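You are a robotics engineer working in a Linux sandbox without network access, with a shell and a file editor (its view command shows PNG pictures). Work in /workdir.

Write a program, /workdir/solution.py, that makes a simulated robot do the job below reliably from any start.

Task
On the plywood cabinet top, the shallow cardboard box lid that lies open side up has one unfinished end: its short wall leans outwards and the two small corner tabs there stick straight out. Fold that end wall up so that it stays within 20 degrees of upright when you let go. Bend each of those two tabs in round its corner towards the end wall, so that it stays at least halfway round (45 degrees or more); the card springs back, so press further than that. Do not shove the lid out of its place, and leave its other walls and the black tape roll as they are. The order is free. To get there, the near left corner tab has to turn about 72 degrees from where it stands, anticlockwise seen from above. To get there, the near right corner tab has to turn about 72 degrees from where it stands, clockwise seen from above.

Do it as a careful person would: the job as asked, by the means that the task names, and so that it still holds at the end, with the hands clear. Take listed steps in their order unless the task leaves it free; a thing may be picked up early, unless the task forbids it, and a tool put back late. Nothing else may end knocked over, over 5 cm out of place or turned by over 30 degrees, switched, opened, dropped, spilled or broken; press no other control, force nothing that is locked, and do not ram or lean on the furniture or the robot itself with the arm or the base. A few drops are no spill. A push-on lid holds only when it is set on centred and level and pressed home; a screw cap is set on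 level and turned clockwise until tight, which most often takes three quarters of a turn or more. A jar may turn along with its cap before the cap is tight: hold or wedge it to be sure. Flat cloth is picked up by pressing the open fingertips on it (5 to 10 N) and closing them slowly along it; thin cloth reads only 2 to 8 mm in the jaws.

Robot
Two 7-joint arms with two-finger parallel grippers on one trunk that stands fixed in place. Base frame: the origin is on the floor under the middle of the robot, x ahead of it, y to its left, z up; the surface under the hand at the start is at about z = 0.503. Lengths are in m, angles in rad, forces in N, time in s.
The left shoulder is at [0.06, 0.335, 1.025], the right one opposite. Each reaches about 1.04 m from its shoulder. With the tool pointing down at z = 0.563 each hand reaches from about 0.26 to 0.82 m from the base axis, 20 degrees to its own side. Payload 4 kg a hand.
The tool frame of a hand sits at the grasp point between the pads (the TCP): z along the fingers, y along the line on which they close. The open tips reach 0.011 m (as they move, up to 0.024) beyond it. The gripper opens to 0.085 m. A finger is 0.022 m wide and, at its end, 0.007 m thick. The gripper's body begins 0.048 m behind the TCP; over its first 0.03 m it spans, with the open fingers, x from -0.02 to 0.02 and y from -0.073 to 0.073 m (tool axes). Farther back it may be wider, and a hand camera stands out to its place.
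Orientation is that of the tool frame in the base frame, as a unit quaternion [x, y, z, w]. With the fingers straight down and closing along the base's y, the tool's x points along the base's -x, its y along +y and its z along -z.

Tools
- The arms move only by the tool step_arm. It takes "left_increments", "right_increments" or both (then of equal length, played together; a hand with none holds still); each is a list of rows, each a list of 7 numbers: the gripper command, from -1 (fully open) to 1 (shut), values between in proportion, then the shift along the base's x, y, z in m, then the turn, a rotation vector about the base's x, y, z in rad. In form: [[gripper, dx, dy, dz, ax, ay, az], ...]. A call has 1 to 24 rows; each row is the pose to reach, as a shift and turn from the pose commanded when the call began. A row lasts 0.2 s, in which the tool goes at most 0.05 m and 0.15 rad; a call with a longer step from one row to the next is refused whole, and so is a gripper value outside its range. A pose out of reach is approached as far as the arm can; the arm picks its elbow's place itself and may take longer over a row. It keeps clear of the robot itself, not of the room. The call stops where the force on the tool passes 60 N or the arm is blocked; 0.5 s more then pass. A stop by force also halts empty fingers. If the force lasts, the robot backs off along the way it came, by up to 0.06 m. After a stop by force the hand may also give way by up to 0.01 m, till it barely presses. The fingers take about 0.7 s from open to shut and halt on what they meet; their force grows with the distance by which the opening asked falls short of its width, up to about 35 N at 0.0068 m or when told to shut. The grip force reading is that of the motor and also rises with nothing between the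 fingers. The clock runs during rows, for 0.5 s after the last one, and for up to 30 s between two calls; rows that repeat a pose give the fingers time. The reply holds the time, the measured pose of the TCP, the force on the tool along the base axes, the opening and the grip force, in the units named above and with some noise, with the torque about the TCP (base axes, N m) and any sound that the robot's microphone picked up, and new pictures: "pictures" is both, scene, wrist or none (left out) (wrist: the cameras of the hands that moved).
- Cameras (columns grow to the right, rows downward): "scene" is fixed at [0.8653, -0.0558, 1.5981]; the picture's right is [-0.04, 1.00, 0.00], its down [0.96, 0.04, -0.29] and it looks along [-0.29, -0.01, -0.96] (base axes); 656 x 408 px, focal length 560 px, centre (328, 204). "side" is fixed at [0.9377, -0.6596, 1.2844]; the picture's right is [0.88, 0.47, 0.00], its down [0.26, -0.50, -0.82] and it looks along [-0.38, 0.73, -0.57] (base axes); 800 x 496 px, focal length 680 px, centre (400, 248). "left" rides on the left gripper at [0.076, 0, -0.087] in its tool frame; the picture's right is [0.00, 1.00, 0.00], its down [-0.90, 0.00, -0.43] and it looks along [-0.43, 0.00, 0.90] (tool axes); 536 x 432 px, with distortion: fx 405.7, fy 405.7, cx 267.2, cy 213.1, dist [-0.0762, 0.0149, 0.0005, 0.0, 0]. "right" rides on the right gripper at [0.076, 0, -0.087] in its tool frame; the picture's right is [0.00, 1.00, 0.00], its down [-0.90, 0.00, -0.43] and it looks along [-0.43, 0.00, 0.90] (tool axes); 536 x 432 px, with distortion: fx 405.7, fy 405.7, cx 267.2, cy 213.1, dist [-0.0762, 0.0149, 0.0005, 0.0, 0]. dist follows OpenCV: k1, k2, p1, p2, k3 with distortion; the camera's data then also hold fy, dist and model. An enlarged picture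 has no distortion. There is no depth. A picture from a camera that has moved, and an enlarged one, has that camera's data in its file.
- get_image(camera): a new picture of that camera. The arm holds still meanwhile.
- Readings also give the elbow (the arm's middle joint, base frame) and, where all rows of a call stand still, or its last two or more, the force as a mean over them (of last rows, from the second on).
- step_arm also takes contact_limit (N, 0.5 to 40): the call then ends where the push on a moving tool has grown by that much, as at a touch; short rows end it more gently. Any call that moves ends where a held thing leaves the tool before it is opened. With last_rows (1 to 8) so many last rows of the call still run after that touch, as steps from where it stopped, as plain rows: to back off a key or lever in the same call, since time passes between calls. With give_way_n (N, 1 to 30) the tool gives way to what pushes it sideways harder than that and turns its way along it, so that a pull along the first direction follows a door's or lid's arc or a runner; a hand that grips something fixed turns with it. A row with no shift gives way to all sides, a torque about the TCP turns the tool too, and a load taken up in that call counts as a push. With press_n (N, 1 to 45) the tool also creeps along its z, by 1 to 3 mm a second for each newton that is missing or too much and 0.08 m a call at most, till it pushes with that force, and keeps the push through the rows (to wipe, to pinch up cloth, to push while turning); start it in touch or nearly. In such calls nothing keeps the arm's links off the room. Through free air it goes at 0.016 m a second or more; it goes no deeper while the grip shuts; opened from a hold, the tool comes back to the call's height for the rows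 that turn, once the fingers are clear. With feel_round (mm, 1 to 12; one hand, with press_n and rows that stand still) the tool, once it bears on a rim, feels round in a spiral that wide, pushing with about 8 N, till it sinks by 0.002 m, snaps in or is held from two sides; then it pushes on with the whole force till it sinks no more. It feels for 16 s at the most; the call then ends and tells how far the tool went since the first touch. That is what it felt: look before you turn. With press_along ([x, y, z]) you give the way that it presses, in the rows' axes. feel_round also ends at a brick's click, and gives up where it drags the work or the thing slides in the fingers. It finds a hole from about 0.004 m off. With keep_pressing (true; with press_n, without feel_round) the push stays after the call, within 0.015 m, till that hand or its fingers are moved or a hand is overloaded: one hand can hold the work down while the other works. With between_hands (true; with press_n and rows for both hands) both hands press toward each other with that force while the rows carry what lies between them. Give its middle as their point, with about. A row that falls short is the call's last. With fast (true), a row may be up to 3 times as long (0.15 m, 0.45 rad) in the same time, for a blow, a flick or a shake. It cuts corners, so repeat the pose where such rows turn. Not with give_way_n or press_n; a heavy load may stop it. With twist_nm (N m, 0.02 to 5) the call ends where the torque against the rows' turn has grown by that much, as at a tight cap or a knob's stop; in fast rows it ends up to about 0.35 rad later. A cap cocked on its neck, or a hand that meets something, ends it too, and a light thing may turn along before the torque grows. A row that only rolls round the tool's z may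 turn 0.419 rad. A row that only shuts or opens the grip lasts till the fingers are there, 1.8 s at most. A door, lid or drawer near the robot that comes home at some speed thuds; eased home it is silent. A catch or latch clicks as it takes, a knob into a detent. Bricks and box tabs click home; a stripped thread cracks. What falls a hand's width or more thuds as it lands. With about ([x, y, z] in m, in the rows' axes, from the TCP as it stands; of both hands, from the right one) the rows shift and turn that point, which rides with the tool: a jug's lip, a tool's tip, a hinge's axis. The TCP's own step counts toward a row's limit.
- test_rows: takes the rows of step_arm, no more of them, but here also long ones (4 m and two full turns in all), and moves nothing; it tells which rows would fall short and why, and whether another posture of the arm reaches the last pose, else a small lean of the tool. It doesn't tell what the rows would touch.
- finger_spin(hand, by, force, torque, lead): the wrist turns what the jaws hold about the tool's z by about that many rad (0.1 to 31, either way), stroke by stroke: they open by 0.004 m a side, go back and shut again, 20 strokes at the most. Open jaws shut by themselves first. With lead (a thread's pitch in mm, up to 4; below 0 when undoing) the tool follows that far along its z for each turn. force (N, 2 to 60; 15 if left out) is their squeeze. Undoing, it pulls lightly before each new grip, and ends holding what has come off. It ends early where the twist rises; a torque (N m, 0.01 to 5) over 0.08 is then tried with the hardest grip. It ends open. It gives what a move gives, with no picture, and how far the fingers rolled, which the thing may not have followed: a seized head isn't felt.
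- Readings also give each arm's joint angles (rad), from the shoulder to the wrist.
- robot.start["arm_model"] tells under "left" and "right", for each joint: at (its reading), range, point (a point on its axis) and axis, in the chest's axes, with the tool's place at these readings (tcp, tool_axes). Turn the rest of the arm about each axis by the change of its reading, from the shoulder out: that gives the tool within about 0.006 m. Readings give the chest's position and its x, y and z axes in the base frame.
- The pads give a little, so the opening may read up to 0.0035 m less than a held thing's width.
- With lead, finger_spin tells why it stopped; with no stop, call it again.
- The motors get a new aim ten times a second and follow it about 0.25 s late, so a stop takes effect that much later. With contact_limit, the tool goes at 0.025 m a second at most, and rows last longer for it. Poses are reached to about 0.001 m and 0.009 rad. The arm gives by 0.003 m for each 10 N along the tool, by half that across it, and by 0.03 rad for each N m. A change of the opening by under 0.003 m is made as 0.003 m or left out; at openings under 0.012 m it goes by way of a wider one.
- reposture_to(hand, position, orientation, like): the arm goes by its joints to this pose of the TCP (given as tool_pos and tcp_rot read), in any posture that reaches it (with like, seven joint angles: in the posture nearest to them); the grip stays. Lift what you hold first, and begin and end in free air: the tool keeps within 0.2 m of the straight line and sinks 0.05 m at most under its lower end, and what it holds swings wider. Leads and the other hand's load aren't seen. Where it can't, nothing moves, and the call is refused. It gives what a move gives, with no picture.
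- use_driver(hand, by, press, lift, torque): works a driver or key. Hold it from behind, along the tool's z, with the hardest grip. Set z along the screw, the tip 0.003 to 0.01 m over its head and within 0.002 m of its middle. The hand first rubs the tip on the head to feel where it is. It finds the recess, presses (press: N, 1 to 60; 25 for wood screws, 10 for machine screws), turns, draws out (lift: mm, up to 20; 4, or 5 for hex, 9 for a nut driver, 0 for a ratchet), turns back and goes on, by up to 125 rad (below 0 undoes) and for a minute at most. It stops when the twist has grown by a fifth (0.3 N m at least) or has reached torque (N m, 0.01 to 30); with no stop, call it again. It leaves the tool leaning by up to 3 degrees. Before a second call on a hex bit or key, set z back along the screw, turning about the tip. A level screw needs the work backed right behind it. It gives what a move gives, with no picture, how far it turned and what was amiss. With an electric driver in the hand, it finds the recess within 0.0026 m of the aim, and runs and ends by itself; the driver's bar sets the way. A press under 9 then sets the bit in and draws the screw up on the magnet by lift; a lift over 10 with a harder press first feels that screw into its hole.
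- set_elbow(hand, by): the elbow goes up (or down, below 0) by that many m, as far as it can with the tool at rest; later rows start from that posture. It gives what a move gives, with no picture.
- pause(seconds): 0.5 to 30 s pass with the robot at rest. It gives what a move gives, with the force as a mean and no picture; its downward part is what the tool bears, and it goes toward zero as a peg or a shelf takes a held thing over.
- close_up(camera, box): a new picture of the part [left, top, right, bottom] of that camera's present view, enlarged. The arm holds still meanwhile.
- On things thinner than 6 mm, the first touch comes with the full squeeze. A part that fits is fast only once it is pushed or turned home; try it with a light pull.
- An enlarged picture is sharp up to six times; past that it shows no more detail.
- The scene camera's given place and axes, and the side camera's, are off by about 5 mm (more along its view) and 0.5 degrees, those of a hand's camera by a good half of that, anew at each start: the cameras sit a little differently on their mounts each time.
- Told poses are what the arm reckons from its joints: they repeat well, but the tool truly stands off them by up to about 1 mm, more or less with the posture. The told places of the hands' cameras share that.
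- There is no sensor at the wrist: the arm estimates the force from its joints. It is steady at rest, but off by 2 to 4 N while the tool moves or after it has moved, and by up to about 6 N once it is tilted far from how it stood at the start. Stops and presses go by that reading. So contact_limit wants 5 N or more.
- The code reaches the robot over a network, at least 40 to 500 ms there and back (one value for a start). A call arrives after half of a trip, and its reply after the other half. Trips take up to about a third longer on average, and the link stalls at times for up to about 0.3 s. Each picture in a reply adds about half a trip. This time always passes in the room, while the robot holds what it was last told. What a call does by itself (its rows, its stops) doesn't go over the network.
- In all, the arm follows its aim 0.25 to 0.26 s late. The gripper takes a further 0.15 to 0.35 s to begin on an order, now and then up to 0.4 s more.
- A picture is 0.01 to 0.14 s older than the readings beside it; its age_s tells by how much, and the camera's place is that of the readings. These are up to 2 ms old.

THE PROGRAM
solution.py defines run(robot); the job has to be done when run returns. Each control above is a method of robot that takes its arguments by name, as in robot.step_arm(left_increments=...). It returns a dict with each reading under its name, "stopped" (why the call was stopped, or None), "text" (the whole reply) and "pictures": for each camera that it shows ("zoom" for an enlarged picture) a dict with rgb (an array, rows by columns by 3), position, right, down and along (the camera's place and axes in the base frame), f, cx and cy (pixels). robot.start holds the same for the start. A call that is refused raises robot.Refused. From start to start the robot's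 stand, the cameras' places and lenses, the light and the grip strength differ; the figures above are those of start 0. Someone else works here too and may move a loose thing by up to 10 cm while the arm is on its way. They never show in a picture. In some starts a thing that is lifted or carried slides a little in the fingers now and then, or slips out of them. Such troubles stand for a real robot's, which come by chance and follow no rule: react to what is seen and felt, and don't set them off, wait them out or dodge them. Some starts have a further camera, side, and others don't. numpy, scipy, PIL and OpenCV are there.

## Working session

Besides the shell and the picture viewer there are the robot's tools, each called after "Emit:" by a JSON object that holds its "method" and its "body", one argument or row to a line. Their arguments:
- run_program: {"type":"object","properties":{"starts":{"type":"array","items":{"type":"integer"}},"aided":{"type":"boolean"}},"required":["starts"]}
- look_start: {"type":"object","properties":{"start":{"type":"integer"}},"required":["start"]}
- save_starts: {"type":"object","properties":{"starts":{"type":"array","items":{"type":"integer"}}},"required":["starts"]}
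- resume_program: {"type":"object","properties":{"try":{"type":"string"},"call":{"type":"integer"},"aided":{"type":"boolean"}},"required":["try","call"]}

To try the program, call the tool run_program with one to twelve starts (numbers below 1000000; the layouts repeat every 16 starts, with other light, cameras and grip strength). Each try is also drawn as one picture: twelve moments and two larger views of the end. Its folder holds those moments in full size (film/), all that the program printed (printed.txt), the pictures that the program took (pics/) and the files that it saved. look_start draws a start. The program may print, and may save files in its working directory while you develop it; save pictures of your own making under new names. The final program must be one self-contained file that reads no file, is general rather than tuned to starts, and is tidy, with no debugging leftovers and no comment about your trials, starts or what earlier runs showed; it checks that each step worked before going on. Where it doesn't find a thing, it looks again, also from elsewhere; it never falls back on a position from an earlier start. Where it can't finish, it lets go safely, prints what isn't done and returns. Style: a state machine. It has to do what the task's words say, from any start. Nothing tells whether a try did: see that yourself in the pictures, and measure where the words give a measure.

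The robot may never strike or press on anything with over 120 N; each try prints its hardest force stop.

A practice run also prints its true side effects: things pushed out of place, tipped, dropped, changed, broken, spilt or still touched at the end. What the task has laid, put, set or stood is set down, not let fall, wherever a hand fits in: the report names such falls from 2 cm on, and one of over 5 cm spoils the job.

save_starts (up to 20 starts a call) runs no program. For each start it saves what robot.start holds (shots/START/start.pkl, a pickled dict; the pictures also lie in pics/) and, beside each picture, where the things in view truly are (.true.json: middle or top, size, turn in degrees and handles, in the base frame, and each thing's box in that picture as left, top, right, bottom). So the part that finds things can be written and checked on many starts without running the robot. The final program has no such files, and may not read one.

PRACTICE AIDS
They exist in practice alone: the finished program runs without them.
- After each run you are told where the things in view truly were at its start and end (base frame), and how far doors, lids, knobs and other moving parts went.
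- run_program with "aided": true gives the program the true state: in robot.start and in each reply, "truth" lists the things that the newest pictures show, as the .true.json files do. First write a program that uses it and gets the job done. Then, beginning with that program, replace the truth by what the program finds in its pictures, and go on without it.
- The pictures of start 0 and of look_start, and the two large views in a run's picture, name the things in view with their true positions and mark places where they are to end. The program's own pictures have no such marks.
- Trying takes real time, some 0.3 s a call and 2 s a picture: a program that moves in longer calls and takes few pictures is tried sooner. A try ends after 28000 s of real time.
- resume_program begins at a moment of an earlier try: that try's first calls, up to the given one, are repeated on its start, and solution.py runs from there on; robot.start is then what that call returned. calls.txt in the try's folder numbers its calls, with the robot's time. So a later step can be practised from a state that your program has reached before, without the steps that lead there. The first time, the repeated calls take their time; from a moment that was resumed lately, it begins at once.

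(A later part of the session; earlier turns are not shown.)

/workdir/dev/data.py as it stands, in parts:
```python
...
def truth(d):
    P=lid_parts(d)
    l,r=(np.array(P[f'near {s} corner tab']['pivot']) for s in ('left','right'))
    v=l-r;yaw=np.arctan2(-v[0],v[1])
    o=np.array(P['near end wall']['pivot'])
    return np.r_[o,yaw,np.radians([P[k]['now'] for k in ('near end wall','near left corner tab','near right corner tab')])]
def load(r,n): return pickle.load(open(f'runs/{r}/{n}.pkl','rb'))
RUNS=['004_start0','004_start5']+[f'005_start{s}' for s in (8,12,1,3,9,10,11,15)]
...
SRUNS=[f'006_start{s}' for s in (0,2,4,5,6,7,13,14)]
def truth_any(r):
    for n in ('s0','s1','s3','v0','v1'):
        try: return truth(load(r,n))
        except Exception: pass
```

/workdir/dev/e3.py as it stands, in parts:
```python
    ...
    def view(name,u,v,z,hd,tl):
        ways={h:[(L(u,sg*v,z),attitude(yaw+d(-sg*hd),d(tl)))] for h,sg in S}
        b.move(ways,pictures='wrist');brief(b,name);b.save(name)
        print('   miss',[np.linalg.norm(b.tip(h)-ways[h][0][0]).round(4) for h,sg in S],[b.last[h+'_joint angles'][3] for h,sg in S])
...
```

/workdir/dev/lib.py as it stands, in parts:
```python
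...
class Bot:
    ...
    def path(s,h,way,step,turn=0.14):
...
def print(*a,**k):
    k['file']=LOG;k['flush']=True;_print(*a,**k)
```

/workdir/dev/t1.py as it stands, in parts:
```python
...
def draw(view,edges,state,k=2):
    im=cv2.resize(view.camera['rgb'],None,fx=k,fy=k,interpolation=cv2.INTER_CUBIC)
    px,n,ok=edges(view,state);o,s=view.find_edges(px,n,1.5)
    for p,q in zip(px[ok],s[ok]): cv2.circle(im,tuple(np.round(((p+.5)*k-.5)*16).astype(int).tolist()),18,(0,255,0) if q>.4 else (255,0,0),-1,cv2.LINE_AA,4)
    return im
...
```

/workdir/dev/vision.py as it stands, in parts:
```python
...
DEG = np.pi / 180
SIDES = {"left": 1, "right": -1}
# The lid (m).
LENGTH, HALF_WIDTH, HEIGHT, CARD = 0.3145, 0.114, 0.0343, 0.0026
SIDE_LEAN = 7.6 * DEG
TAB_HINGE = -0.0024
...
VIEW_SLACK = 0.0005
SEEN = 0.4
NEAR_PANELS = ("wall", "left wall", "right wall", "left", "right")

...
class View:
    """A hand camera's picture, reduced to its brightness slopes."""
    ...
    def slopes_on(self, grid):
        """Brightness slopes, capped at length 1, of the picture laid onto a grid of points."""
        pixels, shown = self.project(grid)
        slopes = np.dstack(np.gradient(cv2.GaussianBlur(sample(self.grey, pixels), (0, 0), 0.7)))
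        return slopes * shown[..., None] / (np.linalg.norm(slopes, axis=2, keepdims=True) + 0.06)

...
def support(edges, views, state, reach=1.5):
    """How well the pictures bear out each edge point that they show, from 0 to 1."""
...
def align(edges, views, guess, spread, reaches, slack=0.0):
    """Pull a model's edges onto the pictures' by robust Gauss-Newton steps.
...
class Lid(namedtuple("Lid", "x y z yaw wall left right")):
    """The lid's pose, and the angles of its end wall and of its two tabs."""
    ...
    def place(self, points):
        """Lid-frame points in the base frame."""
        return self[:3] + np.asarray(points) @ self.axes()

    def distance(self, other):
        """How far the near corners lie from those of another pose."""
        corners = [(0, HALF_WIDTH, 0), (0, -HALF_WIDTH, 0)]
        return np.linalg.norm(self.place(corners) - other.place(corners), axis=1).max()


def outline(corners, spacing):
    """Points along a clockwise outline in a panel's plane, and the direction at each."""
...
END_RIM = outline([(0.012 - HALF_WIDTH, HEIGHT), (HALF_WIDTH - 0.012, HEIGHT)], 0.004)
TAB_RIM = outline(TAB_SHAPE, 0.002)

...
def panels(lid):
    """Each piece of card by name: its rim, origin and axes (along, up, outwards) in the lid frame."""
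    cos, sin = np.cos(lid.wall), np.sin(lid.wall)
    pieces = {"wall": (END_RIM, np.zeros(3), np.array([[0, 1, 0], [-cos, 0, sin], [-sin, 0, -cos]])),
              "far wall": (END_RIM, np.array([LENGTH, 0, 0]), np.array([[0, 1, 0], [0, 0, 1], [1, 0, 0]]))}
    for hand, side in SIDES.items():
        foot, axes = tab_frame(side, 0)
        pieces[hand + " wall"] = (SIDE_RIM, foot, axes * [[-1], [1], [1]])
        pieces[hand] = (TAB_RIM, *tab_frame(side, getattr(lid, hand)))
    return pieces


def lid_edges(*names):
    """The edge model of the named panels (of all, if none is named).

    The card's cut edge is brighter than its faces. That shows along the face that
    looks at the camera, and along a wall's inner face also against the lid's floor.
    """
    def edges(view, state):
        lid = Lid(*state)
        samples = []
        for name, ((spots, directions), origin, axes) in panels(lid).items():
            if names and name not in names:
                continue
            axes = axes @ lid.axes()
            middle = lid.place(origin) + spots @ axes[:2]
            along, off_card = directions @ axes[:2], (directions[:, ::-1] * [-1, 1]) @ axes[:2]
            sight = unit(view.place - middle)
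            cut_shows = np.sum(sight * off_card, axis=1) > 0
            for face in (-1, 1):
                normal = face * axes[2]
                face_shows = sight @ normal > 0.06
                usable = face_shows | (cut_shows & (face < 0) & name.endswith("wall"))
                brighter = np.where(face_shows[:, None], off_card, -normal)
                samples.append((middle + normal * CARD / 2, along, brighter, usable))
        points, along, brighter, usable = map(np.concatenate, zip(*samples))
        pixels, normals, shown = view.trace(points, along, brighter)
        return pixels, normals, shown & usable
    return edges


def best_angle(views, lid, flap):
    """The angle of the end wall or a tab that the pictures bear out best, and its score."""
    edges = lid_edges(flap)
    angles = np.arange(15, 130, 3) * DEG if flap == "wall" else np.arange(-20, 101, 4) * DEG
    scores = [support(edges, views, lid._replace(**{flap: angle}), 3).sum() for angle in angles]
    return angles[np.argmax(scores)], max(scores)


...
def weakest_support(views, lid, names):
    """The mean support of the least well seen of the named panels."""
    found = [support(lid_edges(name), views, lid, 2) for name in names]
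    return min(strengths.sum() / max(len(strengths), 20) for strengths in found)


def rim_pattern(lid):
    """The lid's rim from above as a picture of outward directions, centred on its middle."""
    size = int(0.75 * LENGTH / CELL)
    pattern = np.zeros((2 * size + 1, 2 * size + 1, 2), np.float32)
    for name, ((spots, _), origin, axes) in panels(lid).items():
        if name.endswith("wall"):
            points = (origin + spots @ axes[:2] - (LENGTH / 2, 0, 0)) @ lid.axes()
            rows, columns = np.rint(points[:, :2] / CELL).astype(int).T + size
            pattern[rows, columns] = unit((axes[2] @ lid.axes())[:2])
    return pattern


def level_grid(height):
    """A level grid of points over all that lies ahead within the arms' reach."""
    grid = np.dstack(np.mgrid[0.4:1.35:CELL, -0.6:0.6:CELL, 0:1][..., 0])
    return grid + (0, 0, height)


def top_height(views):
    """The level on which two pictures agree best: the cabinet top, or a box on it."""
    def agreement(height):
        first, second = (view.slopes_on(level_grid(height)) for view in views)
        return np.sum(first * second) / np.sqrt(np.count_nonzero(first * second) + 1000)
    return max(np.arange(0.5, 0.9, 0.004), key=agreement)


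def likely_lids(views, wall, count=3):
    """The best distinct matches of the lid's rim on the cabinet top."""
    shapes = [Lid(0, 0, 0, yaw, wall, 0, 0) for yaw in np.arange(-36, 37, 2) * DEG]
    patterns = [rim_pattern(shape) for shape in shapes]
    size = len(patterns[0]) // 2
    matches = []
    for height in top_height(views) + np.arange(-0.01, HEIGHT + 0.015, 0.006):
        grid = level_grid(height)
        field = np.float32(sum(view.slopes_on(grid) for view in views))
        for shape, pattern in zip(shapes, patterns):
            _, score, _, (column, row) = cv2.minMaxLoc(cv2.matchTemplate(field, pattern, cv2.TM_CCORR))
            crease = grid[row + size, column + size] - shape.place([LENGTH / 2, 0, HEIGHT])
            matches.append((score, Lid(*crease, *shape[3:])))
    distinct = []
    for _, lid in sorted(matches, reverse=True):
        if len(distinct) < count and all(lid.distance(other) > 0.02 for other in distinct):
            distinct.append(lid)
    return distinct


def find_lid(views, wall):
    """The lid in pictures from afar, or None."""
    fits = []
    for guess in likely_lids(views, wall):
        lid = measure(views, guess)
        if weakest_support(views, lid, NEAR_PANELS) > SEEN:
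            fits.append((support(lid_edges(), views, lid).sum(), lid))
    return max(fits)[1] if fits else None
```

View /workdir/dev/t.png

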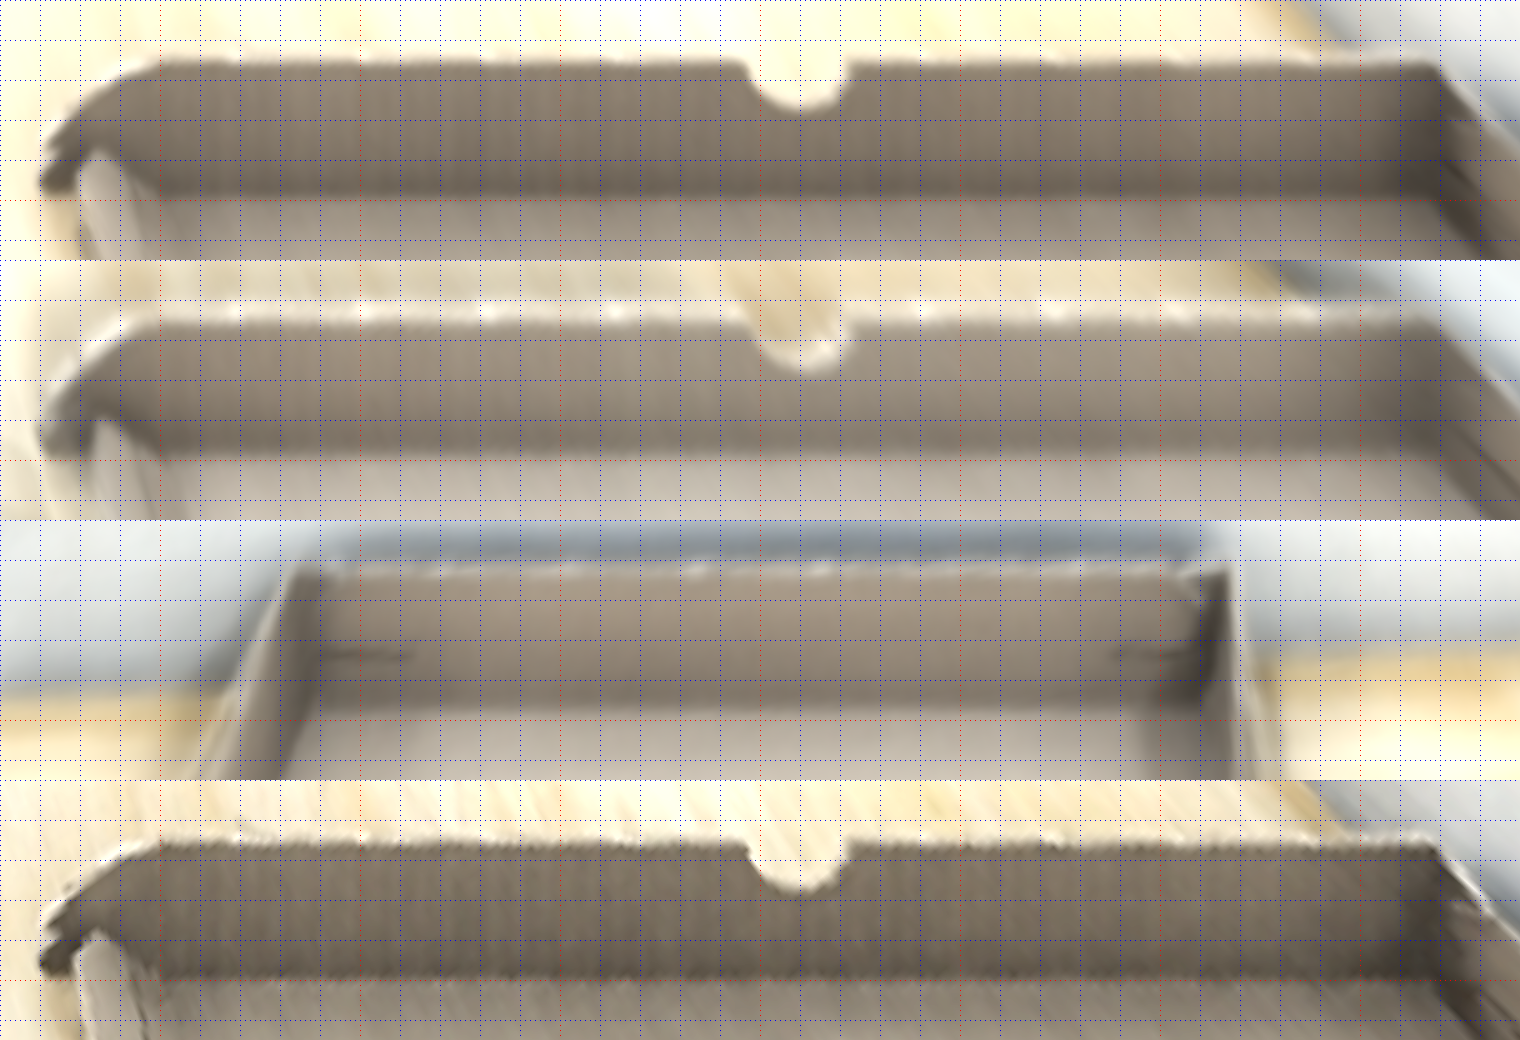

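```bash
cd /workdir && python - <<'E'
s=open('dev/vision.py').read()
s=s.replace("0.3145, 0.114","0.3195, 0.114").replace("SIDE_LEAN = 7.6","NOTCH_RADIUS = 0.012\nSIDE_LEAN = 7.6")
s=s.replace("TAB_RIM = outline","""NOTCH_RIM = outline([(LENGTH / 2 - NOTCH_RADIUS * np.cos(turn), HEIGHT - NOTCH_RADIUS * np.sin(turn))
                     for turn in np.linspace(0.1, np.pi - 0.1, 31)], 0.001)
TAB_RIM = outline""")
s=s.replace("""        pieces[hand] = (TAB""","""        pieces[hand + " notch"] = (NOTCH_RIM, foot, axes * [[-1], [1], [1]])
        pieces[hand] = (TAB""")
s=s.replace('''NEAR_PANELS = ("wall", "left wall", "right wall", "left", "right")''','''FLAPS = ("wall", "left", "right")
SIDE_WALLS = ("left wall", "right wall")
NOTCHES = ("left notch", "right notch")
NEAR_PANELS = FLAPS + SIDE_WALLS
SPREAD = [0.005] * 3 + [2 * DEG] + [5 * DEG] * 3''')
s=s.replace('''    def distance(self, other):''','''    def slid(self, way):
        """The same lid, moved along its length."""
        return Lid(*self.place([way, 0, 0]), *self[3:])

    def distance(self, other):''')
a=s.index('def find_lid')
s=s[:a]+'''def find_lid(views, wall):
    """The lid's pose from pictures that show it whole, or None. The thumb notches confirm it."""
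    sides, landmarks = lid_edges(*SIDE_WALLS), lid_edges(*SIDE_WALLS, *NOTCHES)
    fits = []
    for lid in likely_lids(views, wall):
        lid = Lid(*align(sides, views, lid, SPREAD, (14, 8, 5, 3), VIEW_SLACK))
        lid = max(map(lid.slid, np.arange(-0.06, 0.06, 0.002)),
                  key=lambda lid: support(landmarks, views, lid, 2).sum())
        lid = Lid(*align(landmarks, views, lid, SPREAD, (4, 3, 2), VIEW_SLACK))
        fits.append((weakest_support(views, lid, SIDE_WALLS + NOTCHES), lid))
    return fits
'''
open('dev/vision.py','w').write(s)
E
cat > dev/t3.py <<'E'
import sys;sys.path.insert(0,'dev')
from t1 import *
from multiprocessing import Pool
cv2.setNumThreads(1)
MM=pickle.load(open('dev/mounts.pkl','rb'))
def err(f,t): f=np.array(f);return np.r_[(f-t)[:3]*1e3,(f-t)[3:]/DEG]
def sups(views,f,N=NEAR_PANELS): return [int(100*weakest_support(views,f,[n])) for n in N]
def job(a):
    r,n=a
    views=[View(load(r,n),h,MM[r][h]) for h in SIDES];t=truth_any(r);t0=time.time()
    F=find_lid(views,45*DEG);f=max(F)[1]
    return f'{r} {n} {[(int(f.distance(Lid(*t))*1e3),int(s*100)) for s,f in F]} {err(f,t)[:4]} {sups(views,f,SIDE_WALLS+NOTCHES+("far wall",))} {time.time()-t0:.0f}'
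if __name__=='__main__':
    for l in Pool(os.cpu_count()).imap(job,[(r,'v0') for r in RUNS]+[(r,n) for r in SRUNS for n in ('s0','s1','s2','s3')]): print(l)
E
export OMP_NUM_THREADS=1 OPENBLAS_NUM_THREADS=1; python dev/t3.py
```

```text
004_start0 v0 [(2, 90), (40, 0), (12, 33)] [2.1 0.6 0.6 0.2] [93, 92, 90, 98, 0] 2
004_start5 v0 [(392, 1), (3, 92), (392, 1)] [ 2.  -0.4 -2.8  0. ] [91, 93, 87, 94, 0] 2
005_start8 v0 [(2, 96), (311, 0), (311, 0)] [ 2.   1.  -1.   0.1] [96, 97, 99, 99, 0] 2
005_start12 v0 [(342, 21), (23, 3), (342, 19)] [-121.1 -316.3  -42.    -1.6] [67, 21, 47, 46, 18] 2
005_start1 v0 [(321, 0), (2, 95), (321, 0)] [ 1.1 -0.3 -1.5 -0.1] [95, 97, 99, 99, 0] 2
005_start3 v0 [(312, 0), (23, 4), (326, 0)] [ 10.2  11.4 -17.   -0.4] [47, 35, 99, 4, 0] 2
005_start9 v0 [(11, 10), (2, 90), (2, 90)] [1.3 0.4 1.5 0.3] [94, 91, 90, 96, 0] 2
005_start10 v0 [(3, 44), (2, 91), (30, 15)] [1.6 0.8 0.2 0.2] [67, 58, 91, 79, 0] 2
005_start11 v0 [(3, 45), (0, 93), (0, 93)] [-0.2 -0.5 -0.7 -0.1] [96, 93, 93, 94, 0] 2
005_start15 v0 [(36, 47), (3, 90), (314, 0)] [ 3.1  0.7 -1.  -0. ] [88, 97, 90, 90, 0] 2
006_start0 s0 [(3, 90), (3, 90), (3, 90)] [2.7 0.8 0.4 0.2] [96, 94, 90, 98, 0] 2
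006_start0 s1 [(3, 91), (3, 91), (3, 91)] [ 3.1  0.6 -0.5  0.2] [96, 92, 91, 98, 1] 2
006_start0 s2 [(386, 3), (385, 3), (161, 7)] [ -3.8 160.    2.1  -3.7] [49, 12, 7, 38, 52] 2
006_start0 s3 [(4, 85), (4, 85), (34, 21)] [3.9 1.  0.9 0.2] [94, 95, 86, 91, 62] 2
006_start2 s0 [(3, 91), (3, 91), (20, 42)] [ 2.4  1.1 -0.8  0.2] [97, 94, 90, 95, 4] 2
006_start2 s1 [(3, 91), (3, 91), (3, 91)] [ 2.8  0.8 -1.3  0.1] [96, 92, 91, 97, 8] 2
006_start2 s2 [(28, 77), (163, 12), (163, 12)] [-10.9  14.3  21.6   0.2] [83, 90, 67, 99, 98] 2
006_start2 s3 [(3, 85), (3, 85), (3, 85)] [ 2.9  1.1 -0.5  0.2] [95, 94, 85, 93, 3] 2
006_start4 s0 [(1, 94), (1, 94), (1, 94)] [ 0.4 -0.1 -1.9 -0. ] [97, 96, 99, 94, 0] 2
006_start4 s1 [(3, 90), (3, 90), (3, 90)] [ 0.9 -0.3 -2.9 -0.2] [93, 90, 94, 91, 0] 2
006_start4 s2 [(35, 7), (42, 2), (386, 0)] [ 21.4   1.  -28.1   0. ] [39, 69, 44, 7, 85] 2
006_start4 s3 [(2, 90), (2, 90), (23, 10)] [ 0.8 -0.6 -2.7 -0.1] [97, 92, 99, 92, 4] 2
006_start5 s0 [(4, 89), (4, 89), (38, 26)] [ 3.3 -0.3 -2.6  0.1] [93, 91, 88, 94, 8] 2
006_start5 s1 [(3, 87), (3, 87), (3, 87)] [ 2.9 -0.5 -2.3  0.1] [96, 96, 93, 87, 0] 2
006_start5 s2 [(161, 7), (379, 0), (386, 0)] [ -8.8 159.3  -3.5  -3.9] [47, 16, 6, 56, 7] 2
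006_start5 s3 [(4, 83), (4, 83), (4, 83)] [ 3.7 -1.1 -2.6  0.1] [92, 94, 83, 94, 1] 2
006_start6 s0 [(2, 91), (2, 91), (5, 55)] [ 1.6  0.7 -1.4 -0.1] [7, 14, 11, 24, 0] 2
006_start6 s1 [(6, 47), (2, 87), (2, 87)] [ 1.5  0.9 -1.2 -0.2] [93, 88, 94, 87, 0] 2
006_start6 s2 [(13, 38), (1, 86), (16, 57)] [ 0.9  0.8 -1.2 -0.1] [91, 91, 86, 98, 0] 2
006_start6 s3 [(6, 44), (2, 88), (2, 88)] [ 1.9  0.3 -1.4 -0.2] [94, 97, 98, 88, 0] 2
006_start7 s0 [(4, 90), (4, 90), (4, 90)] [ 2.7  0.8 -3.  -0. ] [97, 95, 99, 90, 0] 2
006_start7 s1 [(3, 82), (35, 17), (3, 82)] [ 1.5  0.9 -3.1 -0.1] [94, 89, 94, 82, 0] 2
006_start7 s2 [(41, 3), (4, 78), (49, 2)] [ 2.2  1.3 -3.5  0.1] [92, 91, 80, 75, 0] 2
006_start7 s3 [(2, 84), (3, 84), (3, 84)] [ 0.7  0.6 -2.8  0.1] [97, 95, 99, 84, 0] 2
006_start13 s0 [(3, 92), (3, 92), (3, 92)] [ 2.3 -0.1 -2.   0. ] [96, 97, 99, 92, 0] 2
006_start13 s1 [(3, 88), (3, 88), (3, 88)] [ 2.1  0.3 -2.7  0. ] [94, 89, 94, 88, 0] 2
006_start13 s2 [(33, 4), (40, 33), (390, 0)] [34.3  7.8 -5.  -2.5] [55, 55, 69, 34, 5] 3
006_start13 s3 [(3, 88), (3, 88), (3, 88)] [ 1.9 -0.7 -2.6  0. ] [96, 97, 99, 88, 0] 3
006_start14 s0 [(5, 65), (3, 93), (3, 93)] [2.3 0.8 1.7 0.2] [96, 98, 99, 93, 0] 2
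006_start14 s1 [(2, 88), (2, 88), (2, 88)] [1.9 0.7 1.6 0.1] [93, 91, 94, 88, 0] 3
006_start14 s2 [(17, 11), (13, 52), (30, 6)] [ 2.   9.9  6.8 -1.6] [56, 61, 48, 98, 88] 3
006_start14 s3 [(5, 57), (3, 88), (3, 88)] [2.1 1.2 2.2 0.1] [97, 97, 99, 88, 0] 4
```

```bash
cd /workdir && python - <<'E'
s=open('dev/vision.py').read()
s=s.replace("0.3195, 0.114","0.319, 0.114")
a=s.index('def likely_lids');b=s.index('def find_lid')
s=s[:a]+'''def likely_lids(views, wall):
    """The best match of the lid's rim on each level near the cabinet top."""
    shapes = [Lid(0, 0, 0, yaw, wall, 0, 0) for yaw in np.arange(-36, 37, 2) * DEG]
    patterns = [rim_pattern(shape) for shape in shapes]
    size = len(patterns[0]) // 2
    for height in top_height(views) + np.arange(-0.005, HEIGHT + 0.02, 0.005):
        grid = level_grid(height)
        field = np.float32(sum(view.slopes_on(grid) for view in views))
        matches = []
        for shape, pattern in zip(shapes, patterns):
            _, score, _, (column, row) = cv2.minMaxLoc(cv2.matchTemplate(field, pattern, cv2.TM_CCORR))
            crease = grid[row + size, column + size] - shape.place([LENGTH / 2, 0, HEIGHT])
            matches.append((score, Lid(*crease, *shape[3:])))
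        yield max(matches)[1]


'''+s[b:]
s=s.replace("fits.append((weakest_support(views, lid, SIDE_WALLS + NOTCHES), lid))","fits.append((weakest_support(views, lid, SIDE_WALLS + NOTCHES), lid,max(np.linalg.norm(v.drift) for v in views)))")
open('dev/vision.py','w').write(s)
s=open('dev/t3.py').read()
a=s.index("    return f'{r}");b=s.index('if __name')
s=s[:a]+'''    return f'{r} {n} {[(int(f.distance(Lid(*t))*1e3),int(s*100),round(float(d)*1e3,1)) for s,f,d in F if s>.5 and f.distance(Lid(*t))>.005]} good {sum(f.distance(Lid(*t))<.0065 and s>.7 for s,f,d in F)} {err(f,t)[:4]} {max(F)[0]:.2f} {max(F)[2]*1e3:.1f} {time.time()-t0:.0f}'
'''+s[b:]
open('dev/t3.py','w').write(s)
E
export OMP_NUM_THREADS=1 OPENBLAS_NUM_THREADS=1; python dev/t3.py
```

```text
004_start0 v0 [] good 7 [2.4 0.6 0.7 0.2] 0.91 0.3 4
004_start5 v0 [] good 4 [ 2.3 -0.4 -2.8  0. ] 0.92 0.8 4
005_start8 v0 [] good 6 [ 2.3  1.1 -0.9  0. ] 0.96 0.6 4
005_start12 v0 [] good 4 [ 2.2  1.  -1.9  0.2] 0.83 0.5 4
005_start1 v0 [] good 8 [ 1.4 -0.2 -1.6 -0.1] 0.96 0.8 4
005_start3 v0 [] good 1 [ 1.7  0.1 -0.8 -0.2] 0.91 0.7 4
005_start9 v0 [] good 6 [1.6 0.4 1.5 0.3] 0.90 1.6 3
005_start10 v0 [] good 6 [1.8 0.8 0.2 0.2] 0.92 1.2 3
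005_start11 v0 [] good 7 [ 0.1 -0.5 -0.7 -0.1] 0.93 1.2 3
005_start15 v0 [] good 5 [ 3.3  0.7 -1.  -0. ] 0.91 0.4 3
006_start0 s0 [] good 9 [3.  0.8 0.4 0.2] 0.90 0.3 4
006_start0 s1 [] good 8 [ 3.3  0.6 -0.5  0.2] 0.92 0.7 4
006_start0 s2 [(29, 79, 1.4)] good 0 [-11.8  14.9  22.6   0.2] 0.80 1.4 4
006_start0 s3 [] good 8 [4.1 1.  0.9 0.2] 0.85 0.8 5
006_start2 s0 [] good 8 [ 2.6  1.1 -0.8  0.2] 0.92 1.1 5
006_start2 s1 [] good 7 [ 3.   0.8 -1.3  0.1] 0.92 0.7 5
006_start2 s2 [(28, 77, 0.7), (28, 77, 0.7), (28, 77, 0.7), (28, 77, 0.7), (28, 77, 0.7), (28, 77, 0.7)] good 3 [ 3.3  0.4 -1.9  0.2] 0.88 0.4 4
006_start2 s3 [] good 9 [ 3.1  1.  -0.4  0.2] 0.85 1.0 4
006_start4 s0 [] good 8 [ 0.7 -0.1 -1.9 -0. ] 0.95 1.3 3
006_start4 s1 [] good 7 [ 0.9 -0.3 -2.7 -0.2] 0.91 0.7 3
006_start4 s2 [(19, 72, 0.3)] good 1 [ 1.6 -0.8 -1.9  0.1] 0.87 0.7 4
006_start4 s3 [] good 8 [ 1.2 -0.7 -2.7 -0.1] 0.91 1.4 5
006_start5 s0 [] good 8 [ 3.5 -0.3 -2.6  0.1] 0.89 1.0 4
006_start5 s1 [] good 8 [ 3.2 -0.6 -2.3  0.1] 0.88 0.8 5
006_start5 s2 [(28, 70, 1.2)] good 0 [-8.8 15.8 21.7 -0. ] 0.70 1.2 4
006_start5 s3 [(5, 83, 1.0), (5, 83, 1.0), (5, 83, 1.0), (5, 83, 1.0), (5, 83, 1.0), (5, 83, 1.0), (5, 83, 1.0), (5, 83, 1.0), (5, 83, 1.0)] good 9 [ 4.  -1.1 -2.6  0.1] 0.84 1.0 4
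006_start6 s0 [] good 9 [ 1.8  0.7 -1.4 -0.1] 0.91 1.4 4
006_start6 s1 [] good 7 [ 1.7  0.9 -1.2 -0.2] 0.87 1.6 3
006_start6 s2 [(11, 52, 0.1), (16, 57, 0.0)] good 6 [ 1.2  0.8 -1.2 -0.1] 0.86 0.8 3
006_start6 s3 [] good 9 [ 2.1  0.3 -1.4 -0.2] 0.88 1.6 3
006_start7 s0 [] good 8 [ 2.9  0.8 -3.  -0. ] 0.91 0.3 3
006_start7 s1 [] good 5 [ 1.8  0.9 -3.1 -0.1] 0.83 1.1 4
006_start7 s2 [(18, 62, 0.6)] good 3 [ 2.5  1.3 -3.5  0.1] 0.80 0.2 4
006_start7 s3 [] good 8 [ 1.   0.6 -2.8  0.1] 0.84 1.1 4
006_start13 s0 [] good 9 [ 2.5 -0.2 -2.   0. ] 0.93 1.0 4
006_start13 s1 [] good 10 [ 2.4  0.3 -2.8  0. ] 0.89 0.9 4
006_start13 s2 [(18, 66, 0.9)] good 3 [ 2.5 -0.9 -1.9  0.1] 0.86 0.4 4
006_start13 s3 [] good 8 [ 2.1 -0.8 -2.6  0. ] 0.89 0.5 3
006_start14 s0 [] good 8 [2.6 0.9 1.7 0.2] 0.93 1.4 3
006_start14 s1 [(5, 50, 1.2), (5, 50, 1.2), (5, 50, 1.2)] good 6 [2.2 0.7 1.6 0.1] 0.89 2.0 3
006_start14 s2 [(19, 56, 0.6), (13, 50, 0.2), (19, 55, 0.6), (19, 55, 0.6)] good 2 [1.8 1.6 2.1 0.2] 0.87 1.3 4
006_start14 s3 [(6, 57, 2.0), (6, 57, 1.9), (6, 57, 2.0), (5, 56, 1.9)] good 6 [2.3 1.2 2.2 0.2] 0.89 1.7 4
```

```bash
cd /workdir && python - <<'E'
s=open('dev/vision.py').read()
a=s.index('def best_angle');b=s.index('def rim_pattern')
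s=s[:a]+'''def fit(views, lid, names, reaches):
    """The lid, with the named panels pulled onto the edges in the pictures."""
    return Lid(*align(lid_edges(*names), views, lid, LID_SPREAD, reaches, VIEW_SLACK))


def weakest_support(views, lid, names):
    """The mean support of the least well seen of the named panels."""
    found = [support(lid_edges(name), views, lid, 2) for name in names]
    return min(strengths.sum() / max(len(strengths), 20) for strengths in found)


def best_angle(views, lid, flap):
    """The best score that the pictures give the end wall or a tab, and the angle that has it."""
    angles = np.arange(15, 130, 3) * DEG if flap == "wall" else np.arange(-20, 101, 4) * DEG
    return max((support(lid_edges(flap), views, lid._replace(**{flap: angle}), 3).sum(), angle) for angle in angles)


def measure(views, lid):
    """The lid near a known pose, with the angles of its flaps found afresh."""
    lid = fit(views, lid, SIDE_WALLS, (20, 12, 8, 5, 3))
    options = []
    for slid in map(lid.slid, np.arange(-0.009, 0.010, 0.003)):
        scores, angles = zip(*(best_angle(views, slid, flap) for flap in FLAPS))
        options.append((sum(scores), Lid(*slid[:4], *angles)))
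    return fit(views, max(options)[1], NEAR_PANELS, (5, 4, 3, 2, 2))


'''+s[b:]
s=s.replace("SPREAD = [0.005]","LID_SPREAD = [0.005]")
a=s.index('def find_lid')
s=s[:a]+'''def find_lid(views, wall):
    """The lid's pose from two pictures that show it whole, or None. Its thumb notches confirm it."""
    landmarks = SIDE_WALLS + NOTCHES
    fits = []
    for lid in likely_lids(views, wall):
        lid = fit(views, lid, SIDE_WALLS, (14, 8, 5, 3))
        lid = max(map(lid.slid, np.arange(-0.06, 0.06, 0.002)),
                  key=lambda slid: support(lid_edges(*landmarks), views, slid, 2).sum())
        lid = fit(views, lid, landmarks, (4, 3, 2))
        in_each_view = min(weakest_support([view], lid, SIDE_WALLS) for view in views)
        fits.append((min(in_each_view, weakest_support(views, lid, NOTCHES)), lid))
    score, lid = max(fits)
    return lid if score > FOUND else None
'''
s=s.replace("SEEN = 0.4","FOUND, SEEN = 0.6, 0.4")
s=s.replace('''"""The edge model of the named panels (of all, if none is named).''','''"""The edge model of the named panels.''')
s=s.replace('''        for name, ((spots, directions), origin, axes) in panels(lid).items():
            if names and name not in names:
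                continue
''','''        pieces = panels(lid)
        for name in names:
            (spots, directions), origin, axes = pieces[name]
''')
open('dev/vision.py','w').write(s)
E
cat > dev/t9.py <<'E'
import sys;sys.path.insert(0,'dev')
from t3 import *
def job(r):
    rng=np.random.default_rng(abs(hash(r))%1000);o=[]
    for N in (('v1','v3'),('v6',),('v9right','vb')):
        views=[View(load(r,n),h,MM[r][h]) for n in N for h in SIDES];t=truth(load(r,N[0]));E=[];t0=time.time()
        for k in range(4):
            seed=Lid(*(t+np.r_[rng.uniform(-1,1,4)*[.005,.003,.004,.6*DEG],0,0,0]))
            f=measure(views,seed);E.append(np.r_[err(f,t),sups(views,f)])
        E=np.array(E);i=np.abs(E[:,:7]).sum(1).argmax()
        o.append(f'{r} {N} {E[i,:7]} {E[i,7:].astype(int)} spread {np.ptp(E[:,:7],axis=0).max():.1f} t {(time.time()-t0)/4:.1f}')
    return '\n'.join(o)
if __name__=='__main__':
    for l in Pool(2).imap(job,RUNS): print(l)
E
export OMP_NUM_THREADS=1 OPENBLAS_NUM_THREADS=1; python dev/t9.py
```

```text
004_start0 ('v1', 'v3') [ 0.3  0.5  1.5  0.1 -0.  -0.2 -0.1] [72 83 96 95 94] spread 0.0 t 1.3
004_start0 ('v6',) [ 0.6  0.2 -2.3  0.1  1.7  0.   0.2] [97 99 99 84 89] spread 0.3 t 0.7
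004_start0 ('v9right', 'vb') [-0.2  0.6  0.7 -0.2 -0.2 32.7 -0.1] [97 69 88 99 99] spread 0.1 t 1.1
004_start5 ('v1', 'v3') [  0.8  -0.5  -1.3   0.1 -20.1  -0.2  -0. ] [63 84 91 94 92] spread 20.6 t 1.3
004_start5 ('v6',) [ 0.8 -0.8  2.8  0.  -2.5 -1.  -1.2] [94 99 97 79 84] spread 0.9 t 0.6
004_start5 ('v9right', 'vb') [-0.2 -0.6 -0.7 -0.3  0.3 33.3  0.2] [96 59 85 99 99] spread 32.9 t 1.1
005_start8 ('v1', 'v3') [ 0.1  0.3 -1.   0.   0.2 -0.5 -0.1] [72 79 93 94 94] spread 0.0 t 1.1
005_start8 ('v6',) [ 1.   0.1 -0.  -0.1 -1.1 -0.9 -0.7] [93 99 99 84 79] spread 0.9 t 0.6
005_start8 ('v9right', 'vb') [ 0.4  0.1 -0.7 -0.1  0.1 32.9  0.1] [96 69 87 99 99] spread 0.5 t 1.2
005_start12 ('v1', 'v3') [ -0.    0.3   0.2   0.2 -20.3  -0.1   0.2] [62 84 88 94 89] spread 0.2 t 1.2
005_start12 ('v6',) [ 0.6 -0.3  1.3 -0.1 -1.6 -0.8 -0.9] [92 99 99 89 84] spread 1.6 t 0.6
005_start12 ('v9right', 'vb') [-0.1 -0.6  0.1 -0.1  0.4 33.   0.3] [95 59 83 99 99] spread 0.3 t 1.2
005_start1 ('v1', 'v3') [-0.1 -0.  -0.6 -0.   0.7  0.2  0.2] [71 83 92 94 93] spread 0.0 t 1.1
005_start1 ('v6',) [-0.3 -0.1  2.3 -0.  -0.8 -0.8 -0.3] [96 99 99 79 89] spread 0.7 t 0.5
005_start1 ('v9right', 'vb') [ 0.3 -0.1 -0.6  0.2  0.1 33.1 -0.1] [97 67 90 99 99] spread 0.1 t 0.9
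005_start3 ('v1', 'v3') [-0.1  0.4 -0.2 -0.2 -9.8  0.1  0.1] [60 78 86 94 93] spread 10.4 t 1.1
005_start3 ('v6',) [-0.8  0.2  0.9  0.1  0.8 -0.2  0.2] [95 95 96 89 89] spread 0.6 t 0.4
005_start3 ('v9right', 'vb') [ 2.5 -0.5  0.1  0.  -3.2 28.4 28.2] [96 74 49 99 99] spread 32.6 t 1.0
005_start9 ('v1', 'v3') [-0.3  0.3  0.6  0.2  0.3  0.1  0.4] [73 83 90 95 92] spread 0.1 t 1.1
005_start9 ('v6',) [ 0.1  0.3 -0.7  0.1  0.7 -0.1  0.1] [94 96 98 94 84] spread 0.3 t 0.6
005_start9 ('v9right', 'vb') [ 0.4  0.3  1.3  0.1  0.2 33.   0.2] [96 65 87 99 99] spread 0.1 t 1.2
005_start10 ('v1', 'v3') [-0.5 -0.   1.4  0.1 -0.2  0.2  0.2] [71 82 92 93 94] spread 0.1 t 1.1
005_start10 ('v6',) [-0.6 -0.4  1.   0.1  0.3  0.   0. ] [95 98 99 79 89] spread 0.4 t 0.6
005_start10 ('v9right', 'vb') [-0.3  0.2  0.5  0.1  0.2 33.2  0.3] [96 60 87 99 99] spread 32.8 t 1.2
005_start11 ('v1', 'v3') [ -1.6  -0.8  -0.4  -0.  -19.5  -0.2   1. ] [62 80 94 94 93] spread 20.1 t 1.0
005_start11 ('v6',) [-0.8  0.   1.8 -0.  -1.  -0.5 -0.5] [96 99 99 89 94] spread 1.3 t 0.4
005_start11 ('v9right', 'vb') [-0.8 -0.2 -0.9 -0.3  0.4 35.1  0.2] [96 61 87 99 99] spread 0.1 t 1.0
005_start15 ('v1', 'v3') [ 0.1  0.5  0.4 -0.  -0.2 -0.2 -0.1] [69 82 91 94 94] spread 0.0 t 0.9
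005_start15 ('v6',) [ 2.   0.5  1.3 -0.1 -3.4 -1.5 -1.2] [91 97 97 79 84] spread 2.5 t 0.4
005_start15 ('v9right', 'vb') [ 0.8  0.6 -0.   0.2 -0.4 32.4 -0.2] [95 68 90 99 99] spread 0.2 t 1.0
```

```bash
cd /workdir && cat > dev/t2.py <<'E'
import sys;sys.path.insert(0,'dev')
from t3 import *
r=sys.argv[1];names=sys.argv[2:]
t=truth(load(r,names[0]))
views=[View(load(r,n),h,MM[r][h]) for n in names for h in SIDES]
f=measure(views,Lid(*t));print(err(f,t),sups(views,f))
out=[draw(v,lid_edges(*NEAR_PANELS),f,1.8)[:470] for v in views]
cv2.imwrite('dev/t.png',np.vstack([np.hstack(out[i:i+2]) for i in range(0,len(out),2)])[...,::-1])
E
python dev/t2.py 005_start12 v1 v3; cp dev/t.png dev/t2.png; python dev/t2.py 005_start8 v9right vb
```

```text
[ -0.1   0.3   0.2   0.2 -20.2  -0.1   0.2] [62, 84, 88, 94, 89]
[ 0.4  0.1 -0.7 -0.1  0.1 32.8  0. ] [96, 69, 87, 99, 99]
```

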